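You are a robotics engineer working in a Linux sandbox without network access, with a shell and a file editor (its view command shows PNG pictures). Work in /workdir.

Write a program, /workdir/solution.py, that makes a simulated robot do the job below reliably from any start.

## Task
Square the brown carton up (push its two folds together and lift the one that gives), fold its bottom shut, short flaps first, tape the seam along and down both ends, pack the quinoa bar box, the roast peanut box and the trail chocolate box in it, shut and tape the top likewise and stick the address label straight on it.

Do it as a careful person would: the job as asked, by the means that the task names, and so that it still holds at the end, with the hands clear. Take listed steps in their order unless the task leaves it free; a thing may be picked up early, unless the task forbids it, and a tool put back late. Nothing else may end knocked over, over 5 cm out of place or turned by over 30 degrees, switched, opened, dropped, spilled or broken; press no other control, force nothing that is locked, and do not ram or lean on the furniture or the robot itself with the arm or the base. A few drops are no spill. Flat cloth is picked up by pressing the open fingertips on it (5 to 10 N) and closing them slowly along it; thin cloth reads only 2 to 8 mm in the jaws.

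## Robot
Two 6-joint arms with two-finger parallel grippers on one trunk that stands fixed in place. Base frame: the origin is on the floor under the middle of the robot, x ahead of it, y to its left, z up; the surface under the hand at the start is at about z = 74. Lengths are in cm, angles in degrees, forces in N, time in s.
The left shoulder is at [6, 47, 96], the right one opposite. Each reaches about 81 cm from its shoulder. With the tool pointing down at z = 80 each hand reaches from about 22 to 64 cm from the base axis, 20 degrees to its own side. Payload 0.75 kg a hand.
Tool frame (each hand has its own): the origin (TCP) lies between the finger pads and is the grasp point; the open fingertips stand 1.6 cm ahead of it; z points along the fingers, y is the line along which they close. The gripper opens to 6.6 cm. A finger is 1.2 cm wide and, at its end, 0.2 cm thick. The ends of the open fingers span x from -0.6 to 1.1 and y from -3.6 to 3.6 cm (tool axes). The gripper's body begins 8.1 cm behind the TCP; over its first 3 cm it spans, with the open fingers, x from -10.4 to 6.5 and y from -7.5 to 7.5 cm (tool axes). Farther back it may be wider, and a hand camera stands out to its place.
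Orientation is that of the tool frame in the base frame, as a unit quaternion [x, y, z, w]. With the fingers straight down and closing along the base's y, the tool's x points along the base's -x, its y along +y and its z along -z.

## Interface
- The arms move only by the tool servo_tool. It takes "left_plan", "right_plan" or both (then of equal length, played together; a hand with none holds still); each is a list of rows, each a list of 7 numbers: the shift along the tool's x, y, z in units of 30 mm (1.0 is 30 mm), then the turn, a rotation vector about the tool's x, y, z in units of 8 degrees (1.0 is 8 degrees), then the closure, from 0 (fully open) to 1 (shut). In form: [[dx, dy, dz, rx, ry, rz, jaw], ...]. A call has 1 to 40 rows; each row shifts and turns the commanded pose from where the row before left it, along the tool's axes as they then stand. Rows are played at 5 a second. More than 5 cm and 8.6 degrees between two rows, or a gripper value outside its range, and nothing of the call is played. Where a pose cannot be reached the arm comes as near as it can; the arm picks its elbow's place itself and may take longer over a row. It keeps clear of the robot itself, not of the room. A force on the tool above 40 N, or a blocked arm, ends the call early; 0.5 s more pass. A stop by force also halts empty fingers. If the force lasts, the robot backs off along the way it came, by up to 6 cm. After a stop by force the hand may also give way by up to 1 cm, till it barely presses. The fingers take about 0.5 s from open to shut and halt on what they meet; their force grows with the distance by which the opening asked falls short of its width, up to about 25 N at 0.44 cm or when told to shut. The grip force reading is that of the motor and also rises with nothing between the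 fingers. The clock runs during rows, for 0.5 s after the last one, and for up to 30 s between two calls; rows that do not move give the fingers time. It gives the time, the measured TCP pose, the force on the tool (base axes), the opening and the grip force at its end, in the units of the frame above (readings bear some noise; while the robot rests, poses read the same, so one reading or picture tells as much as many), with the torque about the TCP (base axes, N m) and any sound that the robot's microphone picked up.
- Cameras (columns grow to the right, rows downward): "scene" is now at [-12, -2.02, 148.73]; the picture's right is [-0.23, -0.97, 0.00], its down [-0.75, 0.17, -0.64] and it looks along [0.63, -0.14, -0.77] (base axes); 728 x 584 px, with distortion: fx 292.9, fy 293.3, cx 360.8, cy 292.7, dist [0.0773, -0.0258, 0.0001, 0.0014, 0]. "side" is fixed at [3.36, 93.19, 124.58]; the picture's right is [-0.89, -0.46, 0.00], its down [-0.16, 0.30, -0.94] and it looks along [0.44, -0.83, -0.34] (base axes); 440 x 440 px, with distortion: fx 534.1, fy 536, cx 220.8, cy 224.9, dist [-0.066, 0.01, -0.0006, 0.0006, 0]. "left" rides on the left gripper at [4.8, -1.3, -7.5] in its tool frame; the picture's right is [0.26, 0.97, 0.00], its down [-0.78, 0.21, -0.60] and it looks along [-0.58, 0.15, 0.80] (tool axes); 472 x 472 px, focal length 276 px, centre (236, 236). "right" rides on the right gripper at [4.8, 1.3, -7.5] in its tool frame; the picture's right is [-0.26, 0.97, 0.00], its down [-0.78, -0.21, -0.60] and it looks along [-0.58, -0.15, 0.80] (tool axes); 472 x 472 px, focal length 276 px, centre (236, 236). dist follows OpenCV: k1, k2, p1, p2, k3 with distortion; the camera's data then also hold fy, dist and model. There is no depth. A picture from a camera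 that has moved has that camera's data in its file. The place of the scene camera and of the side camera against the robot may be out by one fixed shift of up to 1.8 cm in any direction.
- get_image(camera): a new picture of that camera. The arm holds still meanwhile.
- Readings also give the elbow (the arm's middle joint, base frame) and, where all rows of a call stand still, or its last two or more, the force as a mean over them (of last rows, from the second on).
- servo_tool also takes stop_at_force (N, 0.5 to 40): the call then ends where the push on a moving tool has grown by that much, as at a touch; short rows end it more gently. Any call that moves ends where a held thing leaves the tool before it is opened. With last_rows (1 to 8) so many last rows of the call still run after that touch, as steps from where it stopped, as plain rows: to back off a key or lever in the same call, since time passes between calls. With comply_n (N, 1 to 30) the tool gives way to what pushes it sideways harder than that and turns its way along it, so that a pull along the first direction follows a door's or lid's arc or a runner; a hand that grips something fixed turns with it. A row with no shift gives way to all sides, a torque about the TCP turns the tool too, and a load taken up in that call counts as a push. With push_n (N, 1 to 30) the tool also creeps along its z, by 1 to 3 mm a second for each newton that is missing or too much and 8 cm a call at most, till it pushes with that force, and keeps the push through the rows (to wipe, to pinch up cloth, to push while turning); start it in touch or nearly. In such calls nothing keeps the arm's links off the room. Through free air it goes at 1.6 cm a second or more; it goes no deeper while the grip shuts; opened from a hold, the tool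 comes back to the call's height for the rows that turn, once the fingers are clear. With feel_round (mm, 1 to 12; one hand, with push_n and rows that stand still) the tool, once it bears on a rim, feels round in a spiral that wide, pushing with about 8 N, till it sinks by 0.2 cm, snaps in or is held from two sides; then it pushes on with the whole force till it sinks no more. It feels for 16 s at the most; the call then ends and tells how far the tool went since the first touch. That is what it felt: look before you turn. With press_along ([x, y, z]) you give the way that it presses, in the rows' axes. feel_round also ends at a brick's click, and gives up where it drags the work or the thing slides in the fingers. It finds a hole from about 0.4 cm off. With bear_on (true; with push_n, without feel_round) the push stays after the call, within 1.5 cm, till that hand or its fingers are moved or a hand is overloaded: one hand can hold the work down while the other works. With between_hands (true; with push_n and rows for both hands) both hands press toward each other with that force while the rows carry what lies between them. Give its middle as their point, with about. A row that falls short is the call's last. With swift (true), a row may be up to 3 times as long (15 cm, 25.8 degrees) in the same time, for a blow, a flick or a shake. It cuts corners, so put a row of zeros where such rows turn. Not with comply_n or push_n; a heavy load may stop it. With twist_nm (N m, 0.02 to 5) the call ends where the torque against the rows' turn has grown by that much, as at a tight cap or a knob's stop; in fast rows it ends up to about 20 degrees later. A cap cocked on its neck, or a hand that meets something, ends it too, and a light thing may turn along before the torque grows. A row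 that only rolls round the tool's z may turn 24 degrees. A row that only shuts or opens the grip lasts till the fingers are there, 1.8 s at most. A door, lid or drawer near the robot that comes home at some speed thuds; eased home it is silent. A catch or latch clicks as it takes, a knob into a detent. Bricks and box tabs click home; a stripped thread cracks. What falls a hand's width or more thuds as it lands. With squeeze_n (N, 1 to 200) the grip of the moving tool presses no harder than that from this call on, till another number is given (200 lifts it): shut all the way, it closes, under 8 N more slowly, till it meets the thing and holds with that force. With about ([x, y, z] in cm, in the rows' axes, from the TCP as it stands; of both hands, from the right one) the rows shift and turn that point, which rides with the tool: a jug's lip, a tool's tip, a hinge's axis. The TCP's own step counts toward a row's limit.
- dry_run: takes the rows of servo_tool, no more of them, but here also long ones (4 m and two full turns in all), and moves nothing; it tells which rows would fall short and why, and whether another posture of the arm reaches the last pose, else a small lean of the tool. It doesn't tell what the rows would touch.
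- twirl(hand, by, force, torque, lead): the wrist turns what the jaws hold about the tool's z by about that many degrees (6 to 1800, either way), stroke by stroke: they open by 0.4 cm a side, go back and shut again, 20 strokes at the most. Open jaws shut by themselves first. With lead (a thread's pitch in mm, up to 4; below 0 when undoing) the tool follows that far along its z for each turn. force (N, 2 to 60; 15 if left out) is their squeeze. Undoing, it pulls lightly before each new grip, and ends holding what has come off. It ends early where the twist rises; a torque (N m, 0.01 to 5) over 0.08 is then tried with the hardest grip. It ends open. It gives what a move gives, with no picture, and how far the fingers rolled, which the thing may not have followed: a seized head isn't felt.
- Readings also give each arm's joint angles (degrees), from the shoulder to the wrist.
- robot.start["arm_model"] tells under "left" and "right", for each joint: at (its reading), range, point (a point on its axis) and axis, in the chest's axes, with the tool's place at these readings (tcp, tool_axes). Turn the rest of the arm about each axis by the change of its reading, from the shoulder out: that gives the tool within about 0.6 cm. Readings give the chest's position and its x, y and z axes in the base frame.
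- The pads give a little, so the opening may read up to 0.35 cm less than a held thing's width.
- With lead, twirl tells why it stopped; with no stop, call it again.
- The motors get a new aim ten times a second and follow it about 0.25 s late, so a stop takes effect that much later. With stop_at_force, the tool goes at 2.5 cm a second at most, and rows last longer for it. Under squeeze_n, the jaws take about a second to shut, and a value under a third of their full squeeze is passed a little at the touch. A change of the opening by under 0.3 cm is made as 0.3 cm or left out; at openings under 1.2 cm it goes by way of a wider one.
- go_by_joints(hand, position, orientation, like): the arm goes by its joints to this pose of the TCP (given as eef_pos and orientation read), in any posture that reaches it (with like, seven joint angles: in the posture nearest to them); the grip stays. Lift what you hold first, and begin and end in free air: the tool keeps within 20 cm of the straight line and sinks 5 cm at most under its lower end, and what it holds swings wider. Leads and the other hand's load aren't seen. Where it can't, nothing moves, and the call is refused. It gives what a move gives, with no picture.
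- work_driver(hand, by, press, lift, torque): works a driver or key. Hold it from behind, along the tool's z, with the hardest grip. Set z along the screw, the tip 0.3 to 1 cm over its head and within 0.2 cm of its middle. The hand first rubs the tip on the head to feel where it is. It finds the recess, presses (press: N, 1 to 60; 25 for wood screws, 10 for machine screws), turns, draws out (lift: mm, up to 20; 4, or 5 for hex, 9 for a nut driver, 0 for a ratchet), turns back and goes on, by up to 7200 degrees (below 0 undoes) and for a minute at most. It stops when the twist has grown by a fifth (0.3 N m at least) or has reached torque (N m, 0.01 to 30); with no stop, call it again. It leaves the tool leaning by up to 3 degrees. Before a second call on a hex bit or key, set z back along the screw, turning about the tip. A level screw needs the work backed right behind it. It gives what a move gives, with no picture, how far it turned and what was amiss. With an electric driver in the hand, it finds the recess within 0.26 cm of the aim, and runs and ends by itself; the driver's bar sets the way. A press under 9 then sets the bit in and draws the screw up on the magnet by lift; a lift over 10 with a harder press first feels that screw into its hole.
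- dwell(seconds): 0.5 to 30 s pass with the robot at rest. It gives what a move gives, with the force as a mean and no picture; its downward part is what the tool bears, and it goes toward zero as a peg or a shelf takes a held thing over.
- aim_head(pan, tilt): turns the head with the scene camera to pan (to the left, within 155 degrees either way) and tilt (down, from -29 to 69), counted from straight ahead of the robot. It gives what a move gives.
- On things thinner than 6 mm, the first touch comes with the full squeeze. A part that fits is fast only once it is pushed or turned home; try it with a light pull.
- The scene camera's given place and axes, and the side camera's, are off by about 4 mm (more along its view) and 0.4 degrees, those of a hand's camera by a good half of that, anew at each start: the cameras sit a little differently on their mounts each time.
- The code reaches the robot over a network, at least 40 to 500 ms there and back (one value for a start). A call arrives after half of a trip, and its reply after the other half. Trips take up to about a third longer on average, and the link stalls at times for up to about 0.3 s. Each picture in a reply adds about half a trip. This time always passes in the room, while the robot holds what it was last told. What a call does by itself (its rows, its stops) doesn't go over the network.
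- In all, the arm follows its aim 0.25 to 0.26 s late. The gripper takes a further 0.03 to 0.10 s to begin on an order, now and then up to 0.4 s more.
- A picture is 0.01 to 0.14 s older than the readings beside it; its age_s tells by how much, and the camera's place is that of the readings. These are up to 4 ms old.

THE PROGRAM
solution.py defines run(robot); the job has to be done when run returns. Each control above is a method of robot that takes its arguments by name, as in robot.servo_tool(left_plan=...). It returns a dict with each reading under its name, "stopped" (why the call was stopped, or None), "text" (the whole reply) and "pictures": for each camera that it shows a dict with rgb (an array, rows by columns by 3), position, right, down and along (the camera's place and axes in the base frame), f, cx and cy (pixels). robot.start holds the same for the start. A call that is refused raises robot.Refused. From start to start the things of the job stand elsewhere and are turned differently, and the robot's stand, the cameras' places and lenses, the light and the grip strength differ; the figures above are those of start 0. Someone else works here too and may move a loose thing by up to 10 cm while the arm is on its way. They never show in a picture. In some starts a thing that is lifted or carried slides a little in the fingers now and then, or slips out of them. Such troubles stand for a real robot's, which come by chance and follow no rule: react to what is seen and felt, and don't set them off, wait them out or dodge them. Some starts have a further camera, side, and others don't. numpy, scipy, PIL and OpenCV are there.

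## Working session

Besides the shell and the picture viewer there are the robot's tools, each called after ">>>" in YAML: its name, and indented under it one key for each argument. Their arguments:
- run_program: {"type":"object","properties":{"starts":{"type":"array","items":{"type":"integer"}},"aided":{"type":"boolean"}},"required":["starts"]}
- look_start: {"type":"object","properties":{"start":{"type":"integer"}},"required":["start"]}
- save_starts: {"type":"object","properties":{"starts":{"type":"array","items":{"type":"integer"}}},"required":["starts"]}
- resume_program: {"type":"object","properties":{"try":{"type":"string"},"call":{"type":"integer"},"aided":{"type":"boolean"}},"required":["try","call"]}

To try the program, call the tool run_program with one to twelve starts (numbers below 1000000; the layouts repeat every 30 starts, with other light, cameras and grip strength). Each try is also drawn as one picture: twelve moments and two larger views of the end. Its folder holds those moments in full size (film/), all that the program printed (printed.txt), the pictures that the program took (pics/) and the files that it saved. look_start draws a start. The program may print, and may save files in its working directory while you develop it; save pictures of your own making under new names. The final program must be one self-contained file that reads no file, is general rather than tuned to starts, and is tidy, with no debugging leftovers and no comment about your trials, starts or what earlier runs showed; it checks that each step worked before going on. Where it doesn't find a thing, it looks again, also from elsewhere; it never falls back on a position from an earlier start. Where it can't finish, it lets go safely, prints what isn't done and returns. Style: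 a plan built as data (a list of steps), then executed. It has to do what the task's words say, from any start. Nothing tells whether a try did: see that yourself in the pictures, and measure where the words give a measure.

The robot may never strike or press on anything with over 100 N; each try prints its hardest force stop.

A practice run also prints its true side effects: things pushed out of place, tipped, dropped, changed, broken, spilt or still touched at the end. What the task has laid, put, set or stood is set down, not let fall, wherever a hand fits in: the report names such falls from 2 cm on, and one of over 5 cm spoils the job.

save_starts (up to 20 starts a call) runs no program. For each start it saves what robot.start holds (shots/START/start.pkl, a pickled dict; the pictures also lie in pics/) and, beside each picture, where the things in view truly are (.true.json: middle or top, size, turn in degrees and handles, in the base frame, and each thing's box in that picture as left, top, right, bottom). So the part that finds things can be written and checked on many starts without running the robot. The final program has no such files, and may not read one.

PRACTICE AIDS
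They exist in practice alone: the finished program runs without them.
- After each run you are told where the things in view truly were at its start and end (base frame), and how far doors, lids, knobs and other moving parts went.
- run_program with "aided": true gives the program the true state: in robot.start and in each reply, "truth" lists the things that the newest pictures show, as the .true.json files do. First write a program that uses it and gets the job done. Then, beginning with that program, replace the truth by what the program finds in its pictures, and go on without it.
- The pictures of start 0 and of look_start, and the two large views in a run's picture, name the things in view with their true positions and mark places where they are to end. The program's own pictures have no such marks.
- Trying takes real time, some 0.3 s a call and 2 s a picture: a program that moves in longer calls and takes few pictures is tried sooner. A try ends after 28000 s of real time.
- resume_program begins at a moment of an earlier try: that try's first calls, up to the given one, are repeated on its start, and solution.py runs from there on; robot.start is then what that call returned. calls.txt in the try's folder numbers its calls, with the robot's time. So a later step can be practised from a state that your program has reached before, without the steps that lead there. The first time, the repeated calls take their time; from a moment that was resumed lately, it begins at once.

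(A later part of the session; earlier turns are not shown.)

View /workdir/tmp/a.png

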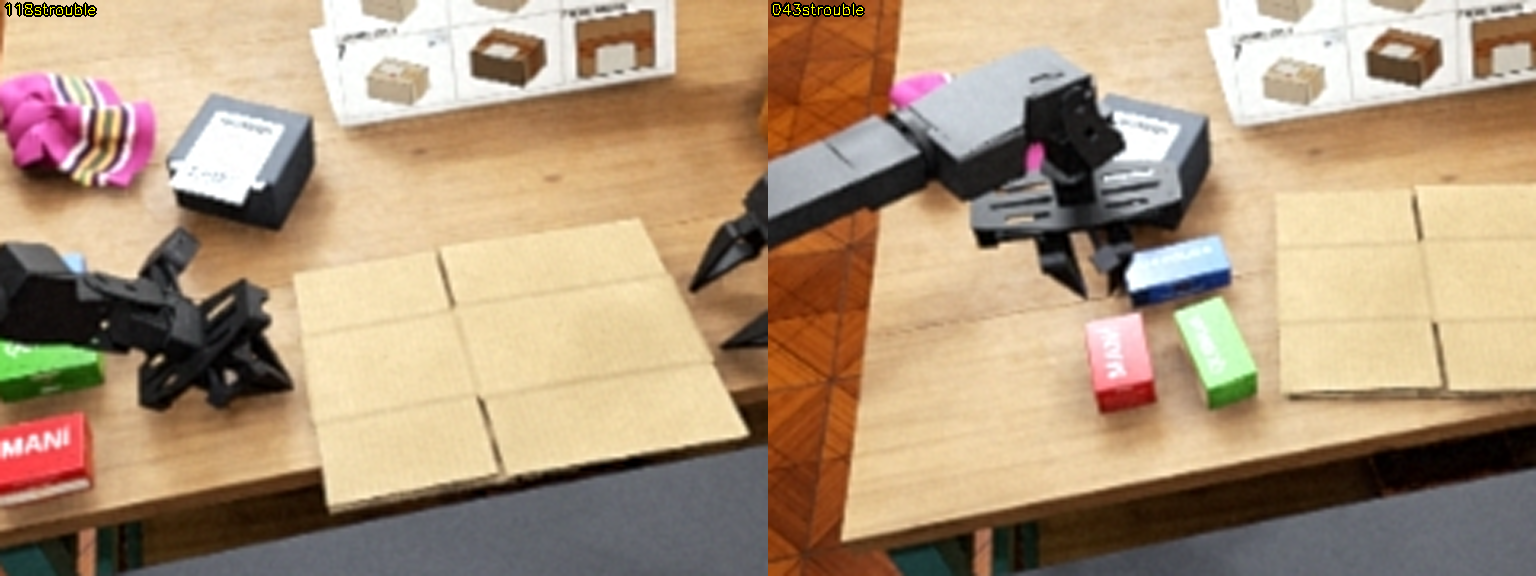

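```bash
cd /workdir && wc -l src/*.py && cat src/50_job.py
```

```text
  130 src/10_geo.py
  151 src/20_arm.py
  100 src/30_cal.py
  132 src/35_room.py
   54 src/37_poses.py
  253 src/40_see.py
  743 src/50_job.py
  121 src/60_tape.py
   63 src/80_plan.py
   70 src/dev_post.py
   21 src/dev_pre.py
 1838 total

# ---------------------------------------------------------------- the job

SURVEY = np.array([[0, -20, 152, 80, 38, -42], [18, -42, 152, -4, 26, 60], [58, -36, 162, -90, 30, 38],
                   [78, -4, 134, -62, 64, 96], [64, 0, 98, -20, 72, 70], [54, -16, 104, 4, 60, 72],
                   [50, -2, 106, 12, 56, 34], [50, 22, 60, -40, 74, -18]], float)
DOWN = frame(-Z, y=Y)
LYING = np.column_stack([-Y, Z, -X])
AJAR = 12       # least angle of the carton's walls at which a fingertip gets under the fold
END = LONG / 2 + CARD
TAPE_SPOTS = np.array([(-END, -2.8), (-END, -1), *[(along, 0.4) for along in range(-10, 11, 2)], (END, -1), (END, -2.8)])
SPOTS = {"folding": (12, (-13, -8.5)), "taping": (9.5, (-14.5, -12)), "rolling": (11, (-9, -8)), "packing": (7.5, (-3, 1))}


class Job:
    def __init__(self, robot):
        self.robot, self.body = robot, Body(robot)
        self.left, self.right = self.body.arms
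        self.head = np.zeros(6)     # error of the scene camera
        self.corner = None          # near left corner of the table
        self.things = {}            # Blocks of what stands on the table, by name
        self.carton = None          # the carton as last seen
        self.hoped = []             # where it may have been taken since
        self.flaps = np.zeros(8)    # the angles at which its flaps should rest
        self.home = None            # where the tape gun belongs
        self.gun_hold = None        # the gun's axes in the hand
        self.put_back = {}          # for each hand that carries something, how to set it down again
        self.attempt = 0

    # ------------------------------------------------------------ looking

    def look(self, arm=None):
        name = "scene" if arm is None else arm.side
        view = View(self.robot.get_image(camera=name)["pictures"][name], arm)
        return view.correct(self.head) if arm is None else view.correct(arm.mount, arm.zero)

    def seek(self, name, fit):
        """Find a thing with the scene camera; failing that, look again, and then from above with each hand."""
        for arm in (None, None, *self.body.arms):
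            if arm is not None:
                self.body.go(arm, *self.route(arm, Pose(MIRROR[arm.side] @ vec(30, -26, 110), DOWN, OPEN)))
            found = fit(self.look(arm))
            if arm is not None:
                self.withdraw(arm)
            if found is not None:
                return found
        raise Trouble(f"the {name} was not found")

    def on_table(self, view):
        return within(view, Block(self.corner + vec(21, -55, 2), 0, vec(42, 110, 4)))

    def find_box(self, name):
        """Look for one box; the others are noted where they show."""
        def fit(view):
            region = self.on_table(view) & ~within(view, self.things["gun"])
            boxes = {other: fit_box(view, other, region) for other in BOXES if other == name or other in self.things}
            self.things.update({other: box for other, box in boxes.items() if box is not None})
            return boxes[name]

        return self.seek(name, fit)

    def find_gun(self):
        self.things["gun"] = self.seek("tape gun", lambda view: fit_gun(view, self.on_table(view)))
        return self.things["gun"]

    def label_in(self, view):
        return fit_label(view, within(view, Block(self.corner + vec(26, -30, FEEDER[2]), 0, vec(30, 36, 0))))

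    def find_label(self):
        label = self.seek("address label", self.label_in)
        self.things["label"], self.things["feeder"] = label, feeder_of(label)
        return label

    def find_carton(self):
        guesses = [guess._replace(wall=wall, flaps=self.flaps) for guess in [self.carton] + self.hoped
                   for wall in ((2, 14, 24, 40, 60, 78, 90) if guess.lying else (guess.wall,))]

        def fit(view):
            fits = []
            for radius, spin, enough in ((12, 24, 0.42), (24, 72, 0.34)):
                found, seen = fit_carton(view, guesses, radius, range(-spin, spin + 1, 4))
                fits.append((found, seen * (-2 < found.middle[0] - self.corner[0] < 33)))
                found, seen = max(fits, key=lambda fit: fit[1])
                if seen > enough:
                    return found
            return None

        self.carton, self.hoped = self.seek("carton", fit), []
        self.things["carton"] = self.carton._replace(flaps=self.flaps).block()
        return self.carton

    def find_flat(self):
        """Find the lying carton; gives its left fold, the direction to the other fold and the angle of its walls."""
        carton = self.find_carton()
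        along = carton.axes[:, 0]
        return at_height(carton.middle - along * (LONG + WIDE * cos(carton.wall)) / 2, TABLE), yaw_of(along), carton.wall

    def find_seam(self):
        if not self.find_carton().upper.any():
            raise Trouble("the carton is not upright")
        return self.carton.seam

    def glance(self, view):
        """Follow a slight shift of the shut carton while the hands are over it; tells whether it is still there."""
        found, seen = fit_carton(view, [self.carton._replace(flaps=np.where(self.carton.upper, 90, self.flaps))], 2, (-4, 0, 4))
        if seen > 0.3:
            self.carton = found
        return seen > 0.3

    def take_stock(self):
        self.corner = find_corner(self.look())
        self.home = self.find_gun()
        self.carton = Carton(self.corner + vec(17, -62, 0), LYING)
        self.find_carton()
        self.find_label()
        for name in BOXES:
            self.find_box(name)

    # ------------------------------------------------------------ moving about

    def retreat(self):
        """After a trouble: ease off, come clear, set down what is still held and withdraw."""
        body = self.body
        body.relax()
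        body.move({arm: [arm.pose] for arm in body.arms}, free=False)
        loaded = [arm for arm in self.put_back if arm.opening > 1]
        for arm in body.arms:
            if arm not in loaded:
                arm.lever, gap = Z * TIP, max(arm.gap, 2.0)
                clear = shifted(backed(arm.pose, 3), Z, gap)
                body.go(arm, Pose(gap=gap), Pose(), *[clear] * (reach(arm.side, [clear]) > 0), free=False)
                self.withdraw(arm)
        chores, self.put_back = [self.put_back[arm] for arm in loaded], {}
        for chore in chores:
            chore()

    def withdraw(self, *arms):
        """Lift the hands and take them out of the scene camera's way."""
        arms = arms or self.body.arms
        rests = {arm: Pose(MIRROR[arm.side] @ vec(30, -44 if arm is self.left else -62, 104), DOWN, OPEN) for arm in arms}
        arms = [arm for arm in arms if np.linalg.norm(arm.pose.p - rests[arm].p) > 3]
        if arms:
            self.body.move({arm: self.route(arm, rests[arm]) for arm in arms})

    def route(self, arm, pose, over=None):
        """Waypoints to a pose by way of a safe height."""
        over = self.ceiling() if over is None else over
        stops = [arm.pose, self.raised(arm, arm.pose, over), self.raised(arm, pose, over), pose]
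        return [point for a, b in zip(stops, stops[1:]) for point in arm.leg(a, b)]

    def ceiling(self):
        return max([TABLE + 8] + [block.corners()[:, 2].max() for block in self.things.values()]) + 3

    @staticmethod
    def raised(arm, pose, over):
        """The pose lifted till the hand is above a height; drawn in or tipped down if that is out of reach."""
        inward = unit(at_height(MIRROR[arm.side] @ SHOULDER - pose.p, 0))
        pivot = unit(np.cross(Z, pose.axes[:, 2]) + 1e-6)
        for tilt, pull in sorted(np.ndindex(5, 13), key=lambda change: 4 * change[0] + change[1]):
            high = Pose(pose.p + inward * pull, turn(pivot, 10 * tilt) @ pose.axes, pose.gap)
            high = shifted(high, Z * max(0.0, over - hand_points(high)[:, 2].min()))
            if reach(arm.side, [high]) > min(reach(arm.side, [pose]) - 1, 0):
                return high
        return pose

    def others(self, *names):
        return [block for name, block in self.things.items() if name not in names]

    def calibrate(self):
        self.robot.aim_head(pan=-12, tilt=47)
        self.withdraw()
        views = [self.look()]
        for k in range(len(SURVEY)):
            self.body.fly({arm: Pose(*forward(arm.side, SURVEY[(k + lead) % len(SURVEY)]), OPEN)
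                           for arm, lead in ((self.left, 4), (self.right, 0))})
            views += [self.look(arm) for arm in self.body.arms]
        errors, agreeing, _ = solve_errors(views)
        if agreeing < 300:
            raise Trouble("the cameras do not agree")
        for arm, row in zip(self.body.arms, errors):
            arm.mount, arm.zero = row[:6], row[6:]
        self.head = errors[2, :6]
        self.withdraw()

    # ------------------------------------------------------------ the small boxes

    def grip_for(self, name, pitches=(0, 12, -12, 24, -24)):
        """The most upright pose in which the left hand can take a box across its width, or None."""
        box = self.things[name]
        for pitch in pitches:
            for yaw in (wrap(box.yaw + 45, 180) - 45, wrap(box.yaw + 45, 180) + 135):
                grip = Pose(at_height(box.middle, box.middle[2] + box.size[2] / 2),
                            frame(heading(yaw, 90 - pitch), y=heading(yaw + 90)), OPEN)
                poses = [grip, backed(grip, 3), backed(grip, 6)]
                if reach("left", poses) > 3 and clearance(poses, self.others(name)) > 0.7:
                    return grip
        return None

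    def slide_box(self, name, goal):
        """Draw a box over the table with two fingertips on its top."""
        box, options = self.things[name], []
        way = at_height(goal - box.middle, 0)
        top = at_height(box.middle, TABLE + box.size[2]) - unit(way) * 0.5
        for arm in self.body.arms:
            for yaw in (box.yaw + 90, box.yaw - 90):
                for lean in (0, 15, -15, 30, -30, 42, -42):
                    pose = tip_pose(top, frame(heading(yaw, 90 - lean), y=heading(yaw + 90)), 4.0)
                    poses = [pose, backed(pose, 4), backed(pose, 8), shifted(pose, way), shifted(pose, way + 4 * Z)]
                    room = clearance(poses, self.others(name) + [TABLETOP])
                    options.append((min(room, 2) * 8 + min(reach(arm.side, poses) - 3, 0) * 20 - abs(lean) / 10, arm, pose))
        _, arm, pose = max(options, key=lambda option: option[0])
        self.body.go(arm, *self.route(arm, backed(pose, 8)), backed(pose, 2))
        self.body.go(arm, shifted(pose, -0.45 * Z), step=0.6)
        self.body.go(arm, shifted(pose, way * (1 + 0.6 / np.linalg.norm(way)) - 0.45 * Z), step=1.0, free=False)
        self.body.go(arm, shifted(arm.pose, Z), backed(arm.pose, 5), step=1.5, free=False)
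        self.withdraw(arm)

    def take_box(self, name, *pitches):
        """Grip a box with the left hand and lift it a little."""
        arm = self.left
        for _ in range(6):
            self.find_box(name)
            grip = self.grip_for(name, *pitches)
            if grip is None:
                self.slide_box(name, self.open_spot(name, *pitches))
                continue
            self.body.go(arm, *self.route(arm, backed(grip, 6)))
            view, box = self.look(arm), self.things[name]
            self.things[name] = box = fit_box(view, name, within(view, box._replace(size=box.size + vec(4, 4, 0)))) or box
            grip = self.grip_for(name, *pitches) or grip
            self.body.go(arm, backed(grip, 3.5), grip, step=1.0)
            self.body.go(arm, Pose(gap=0.0), squeeze_n=12)
            if abs(arm.opening - box.size[1]) < 0.6:
                self.put_back[arm] = partial(self.set_down, grip)
                self.body.go(arm, backed(grip, 4, 0.0), step=1.2, free=False)
                return grip
            self.body.go(arm, Pose(gap=OPEN), Pose(), backed(grip, 6), free=False)
            self.withdraw(arm)
        raise Trouble(f"the {name} could not be picked up")

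    def set_down(self, pose):
        """Stand the box in the left hand on the table."""
        arm = self.left
        self.body.go(arm, *self.route(arm, shifted(pose, 2 * Z, 0.0), self.ceiling() + 2))
        self.body.go(arm, pose._replace(gap=0.0), step=0.6)
        self.put_back.pop(arm, None)
        self.body.go(arm, Pose(gap=OPEN), free=False)
        self.body.go(arm, backed(pose, 5, OPEN))
        self.withdraw(arm)

    def open_spot(self, name, *pitches):
        """The nearest free place to which a box can be slid so that the left hand can take it."""
        box = self.things[name]
        spots = [box.middle + far * heading(yaw) for far in (4, 6, 8, 11, 14, 18) for yaw in (135, 160, 110, 180, 90, 60, 0, -135)]
        try:
            for spot in spots:
                way = np.linspace(box.corners(), box.corners() + spot - box.middle, 6)[1:].reshape(-1, 3)
                self.things[name] = box._replace(middle=spot - 1.5 * unit(spot - box.middle))
                if spot[0] > self.corner[0] + 5 and min(b.distance(way).min() for b in self.others(name)) > 0.3 and self.grip_for(name, *pitches):
                    return spot
        finally:
            self.things[name] = box
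        raise Trouble(f"the {name} is out of reach")

    def set_aside(self, name, place):
        """Clear the work area: put a box by the table's left edge."""
        grip, arm, box = self.take_box(name), self.left, self.things[name]
        spin = turn(Z, wrap(-90 - yaw_of(np.cross(grip.axes[:, 1], Z))))
        middle = at_height(self.corner + vec(5 + 9.5 * place, -7.5, 0), box.middle[2])
        self.set_down(Pose(middle + spin @ (grip.p - box.middle), spin @ grip.axes))
        if np.linalg.norm(self.find_box(name).middle - middle) > 5:
            raise Trouble(f"the {name} is still in the way")

    def pack(self, name, along, floor):
        """Set a box down crosswise in the carton, so far along the seam and so high above the table."""
        body, arm = self.body, self.left
        rim, yaw = self.find_seam()
        if self.attempt and self.is_packed(name):
            return
        grip, box = self.take_box(name, (12,)), self.things[name]
        spin = turn(Z, wrap(yaw - 90 - yaw_of(grip.axes[:, 0])))
        middle = at_height(rim + heading(yaw) * along + heading(yaw + 90) * 1.3, TABLE + floor + box.size[2] / 2)
        down = Pose(middle + spin @ (grip.p - box.middle), spin @ grip.axes, 0.0)
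        over = shifted(down, Z * (rim[2] + 5 - down.p[2]))
        body.go(arm, *self.route(arm, over, self.ceiling() + 1))
        body.go(arm, shifted(down, 3 * Z), step=1.2)
        body.go(arm, shifted(down, 0.2 * Z), step=0.6, free=False)
< truncated lines 301-490 >
...-0.7:
            self.carry(self.carton.way_to(self.spot("packing"), turn(heading(82), 180) @ upright), -3.8 * Z)

    def spot(self, work):
        """Where the carton stands for a kind of work, by the table's front edge."""
        ahead, (near, far) = SPOTS[work]
        return vec(self.corner[0] + ahead, np.interp(self.corner[0], [27, 32.5], [near, far]), 0)

    # ------------------------------------------------------------ flaps

    def upper_flaps(self, short):
        """The numbers of two upper flaps, left and right."""
        carton = self.carton
        leftward = np.array([-Y, Y, X, -X]) @ carton.axes.T @ heading(carton.seam[1] - (0 if short else 90))
        return carton.upper.argmax() + np.array([leftward.argmax(), leftward.argmin()])

    def check_flaps(self, short, angles, slack):
        """See that the flaps on the left and on the right have not stopped short of given angles."""
        numbers, before = self.upper_flaps(short), self.flaps.copy()
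        self.flaps[numbers] = angles
        seen = self.find_carton().flaps[numbers]
        travel = angles - before[numbers]
        short_by = (angles - seen) * np.sign(travel)
        if ((slack < short_by) & (short_by < abs(travel) + 12)).any() and self.attempt < 2:
            self.flaps = before
            raise Trouble("a flap has sprung back")

    def swing(self, spot, seam, slack):
        """Take the carton by a long flap and set it on a spot with its seam in a given direction."""
        body, arm, (rim, yaw) = self.body, self.right, self.find_seam()
        spot, (left, right) = at_height(self.spot(spot), rim[2]), self.flaps[self.upper_flaps(False)]
        side, angle, gap = ("right", right, OPEN) if right < 25 else ("left", left, 3.0)

        def arrived(rim, yaw):
            return np.linalg.norm(rim - spot) < slack and abs(yaw - seam) < 3.5 * slack

        def way(flip, skew):
            return [flap_pinch(side, rim + (spot - rim) * t, yaw + (seam - yaw) * t, angle, flip, 0, skew) for t in np.linspace(0, 1, 7)]

        def room(style):
            return min(reach("right", [backed(pose, back) for pose in way(*style) for back in (0, 5)]), 6) - abs(style[1]) / 10

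        if arrived(rim, yaw) or self.carton.flaps[self.upper_flaps(False)].min() > 70:
            return
        poses = way(*max(product((1, -1), range(-30, 31, 10)), key=room))
        body.go(arm, *self.route(arm, backed(poses[0], 5, gap)))
        body.go(arm, poses[0]._replace(gap=gap), step=1.2)
        body.go(arm, Pose(gap=0.0), squeeze_n=14)
        self.hoped = [self.carton._replace(middle=spot, axes=turn(Z, seam - yaw) @ self.carton.axes)]
        body.go(arm, *[shifted(pose, 0.8 * Z) for pose in poses], poses[-1], step=1.2, swing=4, free=False)
        body.go(arm, Pose(gap=gap), free=False)
        body.go(arm, backed(poses[-1], 5, gap))
        self.withdraw(arm)
        if not arrived(*self.find_seam()):
            raise Trouble("the carton did not come along")

    def bend(self, left, right):
        """Pinch each long flap at a first angle, hold it at a second till it sets and let go at a third."""
        body, (rim, yaw) = self.body, self.find_seam()
        angles = {self.left: left, self.right: right}

        def pinch(arm, stage, style, gap=0.0, back=0.0):
            return backed(flap_pinch(arm.side, rim, yaw, np.interp(stage, [0, 1, 2], angles[arm]), *style), back, gap)

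        def room(arm, style):
            return reach(arm.side, [pinch(arm, stage, style, back=4.5 * (stage in (0, 2))) for stage in np.linspace(0, 2, 25)])

        def play(stages, gap=0.0, back=0.0, **options):
            body.move({arm: [pinch(arm, stage, styles[arm], gap, back) for stage in stages] for arm in body.arms}, **options)

        staggers = [{arm: max(((1, along), (-1, along)), key=lambda style: room(arm, style)) for arm, along in zip(body.arms, stagger)}
                    for stagger in ((7, -1), (-1, 7))]
        styles = max(staggers, key=lambda option: min(room(arm, option[arm]) for arm in body.arms))
        body.move({arm: self.route(arm, pinch(arm, 0, styles[arm], OPEN, 4.5)) for arm in body.arms})
        play([0], OPEN, step=1.2)
        play([0], squeeze_n=200)
        play(np.linspace(0, 1, 9), step=0.8, swing=3, free=False)
        body.wait(10)
        play(np.linspace(1, 2, 4), step=0.8, swing=3, free=False)
        play([2], OPEN, free=False)
        play([2], OPEN, 4.5, step=1.5)
        self.withdraw()
        self.check_flaps(False, (left[2], right[2]), 20)

    def face_flaps(self, short, astride=None):
        """Bring the hands beside two opposite flaps; gives a function that turns {arm: stages of flap_press} into paths."""
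        rim, yaw = self.find_seam()
        presses = {arm: flap_press(arm.side, rim, yaw, short, arm is astride) for arm in self.body.arms}
        self.body.move({arm: self.route(arm, press(0, 0, 3)) for arm, press in presses.items()})
        return lambda stages: {arm: [presses[arm](*stage) for stage in way] for arm, way in stages.items()}

    def break_crease(self, paths, folding, backing, stance):
        """Fold one flap level against the other hand; stance gives that hand's stage for a share of the thrust."""
        for angle in range(10, 91, 10):
            folding.strain[0] *= np.interp(angle, [50, 70], [1, 0])      # the soft waist would shoot ahead as the flap gives
            self.body.insist(paths({folding: [(angle,)], backing: [stance(max(cos(angle), 0))]}), step=0.8, swing=4)
            if folding.lag @ unit(folding.goal.push) > 2.2:
                raise Trouble("a flap is stuck")

    def fold_upright(self, paths, folding, backing, radius):
        """Fold one flap while the other hand backs the carton at a distance above the opposite crease."""
        self.body.move(paths({folding: [(0, 0, 2), (0, 0, 2), (0, 0)], backing: [(0, 0, 2), (0, 0, 2, radius), (0, 0, 0, radius)]}), step=0.8)
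        self.break_crease(paths, folding, backing, lambda share: (0, share, 0, radius))

    def splay(self, attempt=None):
        """Lean the long flaps outward, so that they do not pinch the short ones; if given an attempt, only then."""
        if attempt in (None, self.attempt):
            self.swing("packing", 174, 3.5)
            self.bend((-3, -24, -10), (-3, -24, -10))

    def fold_short(self, side, radius):
        """Break the crease of one short flap; the other hand backs the carton so far above its rim."""
        body = self.body
        folding, backing = body.arms if side == "left" else body.arms[::-1]
        paths = self.face_flaps(True)
        self.fold_upright(paths, folding, backing, radius)
        body.wait(10)
        body.relax()
        body.move(paths({folding: [(80, 0.4), (50, 0), (50, 0, 2)],
                         backing: [(0, 0.2, 0, radius), (0, 0, 0, radius), (0, 0, 2, radius)]}), step=0.8, free=False)
        self.withdraw()
        self.check_flaps(True, (54 * (side == "left"), 54), 22)

    def set_short(self):
        """Hold both short flaps well down in the carton, so that they spring back to level."""
        body, paths = self.body, self.face_flaps(True)
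        body.move(paths({arm: [(30, 0, 2), (60, 0, 2), (60, 0)] for arm in body.arms}), step=1.0)
        body.insist(paths({arm: [(angle, min(1, (angle - 60) / 25)) for angle in np.linspace(60, 145, 9)[1:]] for arm in body.arms}), step=0.8)
        body.wait(12)
        body.relax()
        body.move(paths({arm: [(angle, 0) for angle in range(135, 94, -10)] + [(90, 0, 2)] for arm in body.arms}), step=0.8, free=False)
        self.withdraw()
        self.check_flaps(True, (88, 88), 14)

    def fold_long(self):
        """Fold one long flap, which presses the short ones level, then the other; hold both till they set."""
        body = self.body
        first, second = body.arms if self.attempt % 2 else body.arms[::-1]
        paths = self.face_flaps(False, first)
        self.fold_upright(paths, first, second, 3.0)
        body.relax()
        body.move(paths({first: [(90, 1.8)], second: [(0, 0, 1.5, 3.0), (0, 0, 1.5), (0, 0)]}), step=0.8, free=False)
        self.break_crease(paths, second, first, lambda share: (90, 1.8, 0, None, share))
        body.relax()
        body.move(paths({arm: [(90, 1.4)] for arm in body.arms}), free=False)
        body.wait(12)
        body.move(paths({arm: [(90, 0), (75, 0), (60, 0), (50, 0, 0.5), (50, 0, 2.5)] for arm in body.arms}), step=0.8, free=False)
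        self.withdraw()
        self.check_flaps(False, (53, 53), 17)

    # ------------------------------------------------------------ taping

    @staticmethod
    def gun_grip(gun):
        return Pose(gun.middle + gun.axes @ GUN_GRIP, frame(heading(gun.yaw, 52), y=-gun.axes[:, 1]), OPEN)

    def gun_lift(self, gun):
        """Joint angles with the gun just above a place, and high above it."""
        low = shifted(self.gun_grip(gun), 2.5 * Z)
        q = inverse("right", *low[:2])
        return q, np.r_[inverse("right", low.p + vec(-5, 0, 20), low.axes)[:3], q[3:]]

    def gun_approach(self, gun):
        """Joint angles with the open hand high above the gun, and just behind its handle."""
        q = inverse("right", *backed(self.gun_grip(gun), 7)[:2])
        return np.r_[self.gun_lift(gun)[1][:3], q[3:]], q

    def take_gun(self):
        body, arm, gun = self.body, self.right, self.find_gun()
        body.go(arm, *arm.through(self.gun_approach(gun)[0]))
        view = self.look(arm)
        gun = fit_gun(view, within(view, gun._replace(size=gun.size + vec(20, 20, 0)))) or gun
        grip = self.gun_grip(gun)
        body.go(arm, *arm.through(self.gun_approach(gun)[1]))
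        body.go(arm, grip, step=1.0)
        body.go(arm, Pose(gap=0.0), squeeze_n=200)
        if abs(arm.opening - 2.2) > 0.5:
            raise Trouble("the tape gun is not in the hand")
        self.put_back[arm] = self.put_gun
        self.gun_hold = grip.axes.T @ gun.axes @ turn(Y, 10)        # it tips till its handle meets the palm
        arm.lever = self.gun_hold @ (ROLLER - GUN_GRIP)
        body.go(arm, *arm.through(*self.gun_lift(gun)), step=1.5, free=False)

    def put_gun(self):
        body, arm, grip = self.body, self.right, self.gun_grip(self.home)
        low = self.carton.seam[0][2] + 8 - (arm.pose.p + arm.pose.axes @ arm.lever)[2]
        if low > 1:
            body.go(arm, shifted(arm.pose, low * Z), step=1.5)
        body.go(arm, *arm.through(self.gun_lift(self.home)[1]))
        body.go(arm, *arm.through(self.gun_lift(self.home)[0]), step=2)
        body.go(arm, grip._replace(gap=0.0), step=0.5, free=False)
        arm.lever = Z * TIP
        self.put_back.pop(arm, None)
        body.go(arm, grip._replace(gap=0.0), Pose(gap=OPEN), Pose(), backed(grip, 7), step=1.5, free=False)
        body.go(arm, *arm.through(self.gun_approach(self.home)[0]))
        self.things["gun"] = self.home
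        self.withdraw(arm)

    def tape(self):
        """Tape the seam and down both ends; the left hand holds the flaps and the carton down."""
        body, left = self.body, self.left
        rim, yaw = self.find_seam()
        body.go(left, *self.route(left, straddle(rim, yaw, 6), rim[2] + 7))
        body.go(left, straddle(rim, yaw, 3.5, 4), straddle(rim, yaw, 0, 10), straddle(rim, yaw, 0, 19), step=0.7)
        if not self.glance(self.look()) or left.lag[2] < -1.5:
            raise Trouble("the flaps are not held shut")
        self.take_gun()
        run = TapeRun(self)
        run.far_half()
        body.go(left, straddle(rim, yaw), straddle(rim, yaw, 3), steady(rim, yaw, 3), steady(rim, yaw), steady(rim, yaw, 0, 19), step=1.0, free=False)
        run.near_half()
        body.go(left, steady(rim, yaw), steady(rim, yaw, 4), free=False)
        self.withdraw(left)
        self.put_gun()

    def check_tape(self):
        """Look at the seam and at the near end, and with the right hand at the far end."""
        self.flaps[self.carton.upper] = 90
        arm, (rim, yaw) = self.right, self.find_seam()
        way, across = heading(yaw), heading(yaw + 90)
        spots = rim + TAPE_SPOTS @ [way, Z]
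        near = taped(self.look(), spots[2:], across)
        self.body.go(arm, *self.route(arm, Pose(rim - 18 * way + 3 * Z, frame(-Z + 0.25 * X, x=-way), OPEN)))
        far = taped(self.look(arm), spots[:2], across)
        self.withdraw(arm)
        if not (near.all() and far.all()):
            raise Trouble("the tape has gaps")

    # ------------------------------------------------------------ the label

    def stick_label(self):
        """Peel the label off its feeder and lay it along the seam; the right hand holds it while the left lets go, then smooths it."""
        body, left, right = self.body, self.left, self.right
        (rim, seam), label = self.find_seam(), self.find_label()
        patch = Block(rim + heading(seam - 90) * 3.1 + 0.45 * Z, seam - 180, LABEL)

        def room(skew):
            grips = [label_grip(where, skew, up, 3.0) for where in (label, patch) for up in (0, 4, 11)]
            poses = grips + [backed(grip, 4) for grip in grips[::3]]
            return min(reach("left", poses) / 3, clearance(poses[:3] + poses[6:7], self.others("label", "feeder")), 1.8) - abs(skew) / 100

        def press(along, force=0.0, up=0.0):
            return tip_pose(patch.middle + patch.axes[:, 0] * along + Z * (0.2 + up), frame(heading(seam, 70), x=-Z), 4.0, -Z * force)

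        def dabs(*places):
            return [press(along, force, up) for along in places for force, up in ((0, 0.7), (0, 0), (8, 0), (8, 0), (0, 0))]

        skew = max(range(-20, 75, 3), key=room)
        body.go(left, *self.route(left, backed(label_grip(label, skew, 0, 3.0), 4)))
        body.go(left, label_grip(label, skew, 0, 3.0), step=0.8)
        body.go(left, Pose(gap=0.0), squeeze_n=200)
        body.go(left, *[label_grip(label, skew, up) for up in (1, 2, 3, 4, 5, 6.5, 11)], step=0.6, swing=3, free=False)
        body.go(left, *left.leg(left.pose, label_grip(patch, skew, 10)), step=2)
        if self.label_in(self.look()):
            raise Trouble("the label has stayed on its feeder")
        body.go(left, *[label_grip(patch, skew, up) for up in (6.5, 5, 4)], step=0.6, swing=3)
        body.go(left, *[label_grip(patch, skew, up) for up in (3, 2, 1, 0.2)], step=0.4, swing=3, free=False)
        body.go(right, *self.route(right, press(4.9, 0, 3)))
        body.go(right, *dabs(4.9, 3.5, 2.1, 0.7)[:-1], step=0.6)
        loose, out = label_grip(patch, skew, 0.5, 1.2), 3 * heading(seam)
        body.go(left, loose, Pose(), free=False)
        body.go(left, shifted(loose, out), step=0.4, free=False)
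        body.go(left, shifted(backed(loose, 5), 2 * Z + out), free=False)
        body.go(right, press(0.7), press(0.7, 0, 0.7), *dabs(-0.7, -2.1, -3.5, -4.9), press(-4.9, 0, 3), step=0.6, free=False)
        self.withdraw()
        if not printed_on(self.look(), patch):
            raise Trouble("the label is not on the carton")
```

```bash
cd /workdir && cat src/20_arm.py
```

```text
# A waypoint: tool centre, tool axes, opening (None keeps each as it is) and the force to bear with.
Pose = namedtuple("Pose", "p axes gap push", defaults=(None, None, None, np.zeros(3)))


def tip_pose(tip, axes, gap=None, push=np.zeros(3)):
    return Pose(tip - axes[:, 2] * TIP, axes, gap, push)


class Arm:
    """One arm in true coordinates; zero errors, friction and sag are allowed for in what it is told."""

    def __init__(self, side, reading):
        self.side = side
        self.zero = np.zeros(6)         # true minus read joint angles
        self.mount = np.zeros(6)        # shift and turn of the hand camera on its mount
        self.drift = np.zeros(6)        # direction in which each joint last moved
        self.lever = Z * TIP            # where a push acts, in the tool's axes
        self.read(reading)
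        self.gap = OPEN if self.opening > OPEN - 0.4 else 0.0
        self.settle()

    def read(self, reading):
        self.q = np.delete(reading[self.side + "_joint angles"], 2)
        self.opening = reading[self.side + "_opening"]
        self.force = np.array(reading[self.side + "_force"])

    @property
    def pose(self):
        return Pose(*forward(self.side, self.q + self.zero), self.gap)

    @property
    def tip(self):
        return self.pose.p + self.pose.axes[:, 2] * TIP

    @property
    def lag(self):
        """How far the point where the tool bears is held back from its goal."""
        return self.goal.p - self.pose.p + (self.goal.axes - self.pose.axes) @ self.lever

    def aim_for(self, q):
        return forward(self.side, q + FRICTION * self.drift - sag(q))

    def settle(self):
        """Take the present pose as the goal; true while nothing but a carried load acts on the tool."""
        self.goal, self.aim, self.strain = self.pose, self.aim_for(self.q), np.zeros(6)

    def joints_for(self, pose):
        """Joint angles of a pose, wound up so far that the soft joints bear its push."""
        q = inverse(self.side, pose.p, pose.axes)
        spindles, places = linkage(q)[2:]
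        point, push = MIRROR[self.side] @ (pose.p + pose.axes @ self.lever), MIRROR[self.side] @ pose.push
        return q + self.strain + GIVE * (np.cross(point - places, push) * spindles).sum(1)

    def stiffen(self, normal=None):
        """Wind the joints up by what they lag, against a force that was not foreseen; not along a given normal."""
        q = inverse(self.side, *self.goal[:2])
        if normal is None:
            self.strain = np.clip(self.strain + 0.8 * (q - self.q - self.zero) * (STRAIN > 0), -STRAIN, STRAIN)
        else:
            short = inverse(self.side, self.goal.p + self.lag - normal * (self.lag @ normal), self.goal.axes) - q
            self.strain = np.clip(self.strain + 0.7 * short, -STRAIN[0], STRAIN[0])

    def row(self, pose):
        q = self.joints_for(pose)
        self.drift = np.clip(self.drift + (q - self.joints_for(self.goal)) / 0.15, -1, 1)
        (p0, axes0), (p1, axes1) = self.aim, self.aim_for(q - self.zero)
        self.goal, self.aim, self.gap = pose, (p1, axes1), pose.gap
        return [*map(float, axes0.T @ (p1 - p0) / 3), *map(float, turn_of(axes0.T @ axes1) / 8), 1 - pose.gap / OPEN]

    def through(self, *stops):
        """Waypoints that take the joints evenly from one set of angles to the next."""
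        stops = [inverse(self.side, *self.pose[:2]), *stops]
        return [Pose(*forward(self.side, q)) for a, b in zip(stops, stops[1:])
                for q in np.linspace(a, b, int(abs(b - a).max() / 6) + 2)[1:]]

    def leg(self, start, end):
        """Waypoints between two poses: on a straight line if the joints can follow it, else joint by joint."""
        q0, q1 = inverse(self.side, *start[:2]), inverse(self.side, *end[:2])
        count = int(max(abs(q1 - q0).max() / 12, np.linalg.norm(end.p - start.p) / 6)) + 2
        shares, spin = np.linspace(0, 1, count + 1), turn_of(start.axes.T @ end.axes)
        curved = [Pose(*forward(self.side, q0 + (q1 - q0) * t), end.gap) for t in shares]
        straight = [Pose(start.p + (end.p - start.p) * t, start.axes @ turn(spin, t) if np.linalg.norm(spin) < 20 else pose.axes, end.gap)
                    for t, pose in zip(shares, curved)]
        joints = np.array([inverse(self.side, *pose[:2]) for pose in straight])
        fits = reach(self.side, straight) > min(reach(self.side, [start, end]) - 1, 0) and abs(np.diff(joints, axis=0)).max() < 30
        return (straight if fits else curved)[1:-1] + [end]


class Body:
    """Moves one or both arms through waypoints."""

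    def __init__(self, robot):
        self.robot, self.sounds = robot, ""
        self.left, self.right = self.arms = Arm("left", robot.start), Arm("right", robot.start)

    def move(self, paths, step=3.0, swing=6.0, free=True, **options):
        """Play {arm: waypoints} in step with each other.  Give free=False for a move that begins in contact."""
        for arm in paths:
            if free:
                arm.settle()
        tracks = {arm: [arm.goal] for arm in paths}
        for k in range(max(map(len, paths.values()))):
            legs = {}
            for arm, path in paths.items():
                a, b = tracks[arm][-1], path[min(k, len(path) - 1)]
                b = Pose(*(old if new is None else new for old, new in zip(a, b)))
                legs[arm] = a, b, turn_of(a.axes.T @ b.axes)
            count = int(max(max(np.linalg.norm(b.p - a.p) / step, np.linalg.norm(w) / swing,
                                np.linalg.norm(b.push - a.push) / 3) for a, b, w in legs.values()) + 0.95) or 1
            for arm, (a, b, w) in legs.items():
                tracks[arm] += [Pose(a.p + (b.p - a.p) * t, a.axes @ turn(w, t), b.gap, a.push + (b.push - a.push) * t)
                                for t in np.arange(1, count + 1) / count]
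        for arm, track in tracks.items():
            if reach(arm.side, track) < min(reach(arm.side, [arm.pose, arm.goal]) - 1, -2.5):
                raise Trouble(f"the {arm.side} arm cannot reach that far")
        for k in range(1, len(next(iter(tracks.values()))), 40):
            plans = {arm.side + "_plan": [arm.row(pose) for pose in track[k:k + 40]] for arm, track in tracks.items()}
            reply = self.note(self.robot.servo_tool(**plans, **options))
            if reply["stopped"]:
                for arm in paths:
                    arm.settle()
                raise Trouble("the move was stopped: " + reply["stopped"])

    def insist(self, paths, normal=None, **options):
        """Play waypoints one by one, each time making up for the lag so far."""
        for stage in zip(*paths.values()):
            self.move({arm: [pose] for arm, pose in zip(paths, stage)}, free=False, **options)
            for arm in paths:
                arm.stiffen(normal)

    def relax(self):
        for arm in self.arms:
            arm.strain = np.zeros(6)

    def go(self, arm, *path, **options):
        self.move({arm: path}, **options)

    def fly(self, goals):
        """Take {arm: pose} through free air."""
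        self.move({arm: arm.leg(arm.pose, pose) for arm, pose in goals.items()})

    def wait(self, seconds):
        self.note(self.robot.dwell(seconds=seconds))

    def note(self, reply):
        for arm in self.arms:
            arm.read(reply)
        self.sounds += str(reply.get("heard") or "")
        return reply
```

```bash
cd /workdir && sed -n 298,495p src/50_job.py
```

```text
        if np.linalg.norm(arm.pose.p - over.p) > 5:
            self.body.go(arm, *self.route(arm, over))
        view = self.look(arm)
        self.withdraw(arm)
        contents = Block(at_height(rim, TABLE + 4), yaw, vec(LONG, WIDE, 8))
        packed = cover(view, np.cumsum(tinted(view.rgb, BOXES[name][1]), 1), contents.corners()) > 8
        if packed:
            self.things.pop(name, None)
        return packed

    # ------------------------------------------------------------ squaring the carton

    def flat_spot(self):
        return vec(self.corner[0] + 8, min(self.corner[1] - 30.5, -0.5), TABLE)

    def draw_flat(self):
        """Slide the flat carton to where both hands reach its folds."""
        body, goal = self.body, self.flat_spot()

        def press(arm, fold, yaw, up=0.0, push=np.zeros(3)):
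            axes, gap = (frame(heading(-82, 45), x=-Z), 0.0) if arm is self.left else (frame(-Z, y=-heading(yaw)), OPEN)
            return tip_pose(fold + heading(yaw) * spots[arm] + Z * (1.2 + up), axes, gap, push)

        for _ in range(5):
            fold, yaw, angle = self.find_flat()
            if angle > AJAR or np.linalg.norm(fold - goal) < 2.5 and abs(yaw + 90) < 6:
                return
            spots = {self.left: 2, self.right: 29}
            if reach("left", [press(self.left, fold, yaw, up) for up in (0, 5)]) < 2 or clearance([press(self.left, fold, yaw)], self.others("carton")) < 1:
                spots = {self.right: 19}
            self.hoped = [Carton(goal - Y * (LONG + WIDE) / 2, LYING)]
            body.move({arm: self.route(arm, press(arm, fold, yaw, 2)) for arm in spots})
            body.move({arm: [press(arm, fold, yaw), press(arm, fold, yaw, 0, -6 * Z)] for arm in spots}, step=0.6)
            body.insist({arm: [press(arm, fold + (goal - fold) * t, yaw - (yaw + 90) * t, 0, -6 * Z) for t in (0.3, 0.7, 1, 1)] for arm in spots},
                        normal=Z, step=1.5, swing=3)
            body.relax()
            body.move({arm: [press(arm, goal, -90), press(arm, goal, -90, 5)] for arm in spots}, step=1.5, free=False)
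            self.withdraw()
        raise Trouble("the flat carton could not be moved into place")

    def meet_folds(self, stop, lift, along):
        """Bring the hands down beside the two folds and move them in."""
        beside = {self.left: shifted(stop, -2.2 * along), self.right: shifted(lift, 2.2 * along)}
        self.body.move({arm: self.route(arm, shifted(pose, 2 * Z)) for arm, pose in beside.items()})
        self.body.move({arm: [beside[arm], beside[arm]._replace(push=pose.push * Z), pose._replace(push=pose.push * Z), pose]
                        for arm, pose in zip(beside, (stop, lift))}, step=0.55)

    def open_flat(self):
        """Push the folds together and lift the right one.  Sliding on the table sets each fingertip's edge on its crease."""
        body, left, right = self.body, self.left, self.right
        fold, yaw, angle = self.find_flat()
        along = heading(yaw)
        if angle > AJAR:
            return

        def stop(force):
            return tip_pose(fold - 0.1 * along + 0.2 * Z, frame(heading(yaw, 45), y=-Z), 0.0, force * along - 4 * Z)

        def lift(angle, force, down=0.0):
            return tip_pose(fold + along * (LONG + 0.3 + WIDE * cos(angle)) + Z * WIDE * sin(angle),
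                            frame(heading(yaw + 180, 45), x=-Z), OPEN, -along * force - Z * down)

        def play(*stages):
            body.move({left: [stop(force) for _, force in stages], right: [lift(*stage) for stage in stages]}, step=0.7, free=False)

        self.meet_folds(stop(8), lift(max(angle, 2), 9, 3), along)
        play((10, 9), (16, 16), (24, 20))
        play((32, 12), (40, 8), (58, 6))
        body.wait(6)
        play((45, 4), (30, 0))
        body.move({left: [shifted(stop(0), Z - 3 * along)], right: [shifted(lift(25, 0), 3 * along)]}, step=1.0, free=False)
        self.withdraw()

    def square_up(self):
        """Raise the right fold well past square and hold it there, so that the tube stays square."""
        body, left, right = self.body, self.left, self.right
        fold, yaw, start = self.find_flat()
        along = heading(yaw)
        if start < AJAR:
            raise Trouble("the carton has not opened")

        def stop(force):
            return tip_pose(fold - 0.3 * along + 0.55 * Z, frame(heading(yaw, 45), x=-Z), OPEN, force * (along - 0.6 * Z))

        def lift(angle, force=0.0, down=0.0):
            """One finger's pad bears on the fold and the other fingertip on the upper wall."""
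            axes, slope = frame(heading(yaw + 180, 74), y=-along), max(angle, 74)
            corner = fold + along * (LONG + CARD * sin(angle) + WIDE * cos(angle)) + Z * (2 * CARD + WIDE * sin(angle))
            pad = corner - OPEN * cos(74) * (Z + along * cos(slope) / sin(slope))
            return tip_pose(pad + axes[:, 1] * OPEN / 2, axes, OPEN, -along * force - Z * down)

        self.meet_folds(stop(4), shifted(lift(start), 0.3 * Z), along)
        rise = [(angle, 5, max(angle - 55, 0) / 4) for angle in range(int(start) + 8, 81, 8)] + [(86, 3, 16)]
        body.move({left: [stop(4)], right: [lift(*stage) for stage in rise]}, step=1.0, free=False)
        body.wait(4)
        body.go(left, shifted(stop(0), Z - 5 * along), shifted(stop(0), 12 * Z - 16 * along), free=False)
        body.go(right, *[lift(*stage) for stage in ((95, 3, 16), (105, 2, 12), (115, 1, 9), (125, 0, 7), (135, 0, 6))], step=1.0, free=False)
        body.wait(10)
        body.go(right, *[lift(angle, 0, max(angle - 100, 0) / 6) for angle in range(125, 84, -10)], backed(lift(85), 4), step=1.0, free=False)
        self.things["carton"] = Block(fold + along * 11 + Z * 7.7, yaw, vec(22.7, 25, 15.4))
        self.withdraw()
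        if self.find_carton().wall < 72:
            raise Trouble("the carton does not stay square")

    # ------------------------------------------------------------ carrying the carton

    def bearing(self, arm, stations, face, spot):
        """The best way for a hand to bear on a wall at every station, as a pose in the carton's axes."""
        blocks, options = self.others("carton") + [TABLETOP, TRUNK], []
        half = abs(face) @ vec(LONG, WIDE, DEEP) / 2 + CARD
        for phase in range(0, 360, 30):
            across = turn(face, phase) @ Z
            for tilt in (12, 24, 36):
                for flip in (1, -1):
                    axes = frame(across * sin(tilt) - face * cos(tilt), x=flip * across)
                    grip = tip_pose(spot + face * (half + 0.6 * sin(tilt)), axes, 0.0)
                    poses = [place.holds(backed(grip, 3)) for place in (stations[0], stations[-1])]
                    poses[1:1] = [place.holds(grip) for place in stations]
                    joints = np.array([inverse(arm.side, *pose[:2]) for pose in poses])
                    room = min((joints - LOWEST).min(), (HIGHEST - joints).min(), 12)
                    if room > 0 and abs(np.diff(joints, axis=0)).max() < 45:
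                        travel = abs(np.diff(joints, axis=0)).max()
                        options.append((room + 6 * min(clearance(poses, blocks), 2.5) - travel / 4 - tilt / 6, grip))
        if not options:
            raise Trouble(f"the {arm.side} hand cannot follow the carton")
        return max(options, key=lambda option: option[0])[1]

    def carry(self, stations, spot):
        """Hold the carton between the hands by its long walls and take it through stations."""
        side, squeeze = Y * np.sign(stations[0].axes[1, 1]), 9
        faces = {self.left: side, self.right: -side}
        grips = {arm: self.bearing(arm, stations, face, spot) for arm, face in faces.items()}

        def at(place, force=0.0, off=0.0):
            return {arm: place.holds(shifted(grip, faces[arm] * off)._replace(push=-faces[arm] * force))
                    for arm, grip in grips.items()}

        def play(*stages, **options):
            self.body.move({arm: [stage[arm] for stage in stages] for arm in grips}, **options)

        self.hoped = stations[-1:]
        self.body.move({arm: self.route(arm, pose) for arm, pose in at(stations[0], off=3).items()})
        play(at(stations[0]), at(stations[0], squeeze), step=0.7)
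        play(*[at(place, squeeze) for place in stations[1:]], step=1.2, swing=4, free=False)
        play(at(stations[-1]), at(stations[-1], off=3), step=0.8, free=False)
        self.check_turned(stations[-1])

    def check_turned(self, goal):
        self.things["carton"] = goal.block()
        self.withdraw()
        if self.find_carton().axes[2] @ goal.axes[2] < 0.7:
            raise Trouble("the carton has not turned")

    def stand_up(self):
        """Take the lying tube by its upper bottom flap and turn it so that its bottom is up."""
        body, arm, carton = self.body, self.right, self.find_carton()
        if not carton.lying:
            return
        stations = [place._replace(axes=turn(Z, np.interp(k, [3, 9], [0, -96])) @ place.axes)
                    for k, place in enumerate(carton.way_to(self.spot("packing"), turn(Z, -90)))]
        grip = Pose(heading(carton.wall) * WIDE / 2 + vec(0, CARD / 2, DEEP / 2 + FLAP - 2.2), frame(-Z, x=X) @ turn(Y, -18), 0.0)
        first, *poses = [place.holds(grip) for place in stations[:1] + stations[3:]]
        first = first._replace(axes=turn(carton.axes[:, 0], -18) @ first.axes)      # pitched, so that the hand clears the trunk
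        body.go(arm, *self.route(arm, backed(first, 5, OPEN)))
        body.go(arm, first._replace(gap=OPEN), step=1.0)
        body.go(arm, Pose(gap=0.0), squeeze_n=20)
        self.hoped = stations[-1:]
        body.go(arm, *poses, step=1.0, swing=3, free=False)
        body.go(arm, Pose(gap=OPEN), free=False)
        body.go(arm, backed(poses[-1], 5, OPEN))
        self.check_turned(stations[-1])

    def turn_over(self):
        """Roll the carton onto an end wall and from there onto its taped bottom."""
        carton = self.find_carton()
        near = -np.sign(carton.axes[1, 1])
        upright = turn(Z, -8) @ np.diag([-near, -near, 1.0])
        if carton.axes[2, 2] > 0.7:
            self.carry(carton.way_to(self.spot("rolling"), turn(heading(82), 90) @ upright), near * 6 * X + 0.8 * Z)
        if self.carton.axes[2, 2] > -0.7:
            self.carry(self.carton.way_to(self.spot("packing"), turn(heading(82), 180) @ upright), -3.8 * Z)

    def spot(self, work):
        """Where the carton stands for a kind of work, by the table's front edge."""
        ahead, (near, far) = SPOTS[work]
        return vec(self.corner[0] + ahead, np.interp(self.corner[0], [27, 32.5], [near, far]), 0)

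    # ------------------------------------------------------------ flaps

    def upper_flaps(self, short):
        """The numbers of two upper flaps, left and right."""
        carton = self.carton
        leftward = np.array([-Y, Y, X, -X]) @ carton.axes.T @ heading(carton.seam[1] - (0 if short else 90))
        return carton.upper.argmax() + np.array([leftward.argmax(), leftward.argmin()])

    def check_flaps(self, short, angles, slack):
        """See that the flaps on the left and on the right have not stopped short of given angles."""
        numbers, before = self.upper_flaps(short), self.flaps.copy()
```

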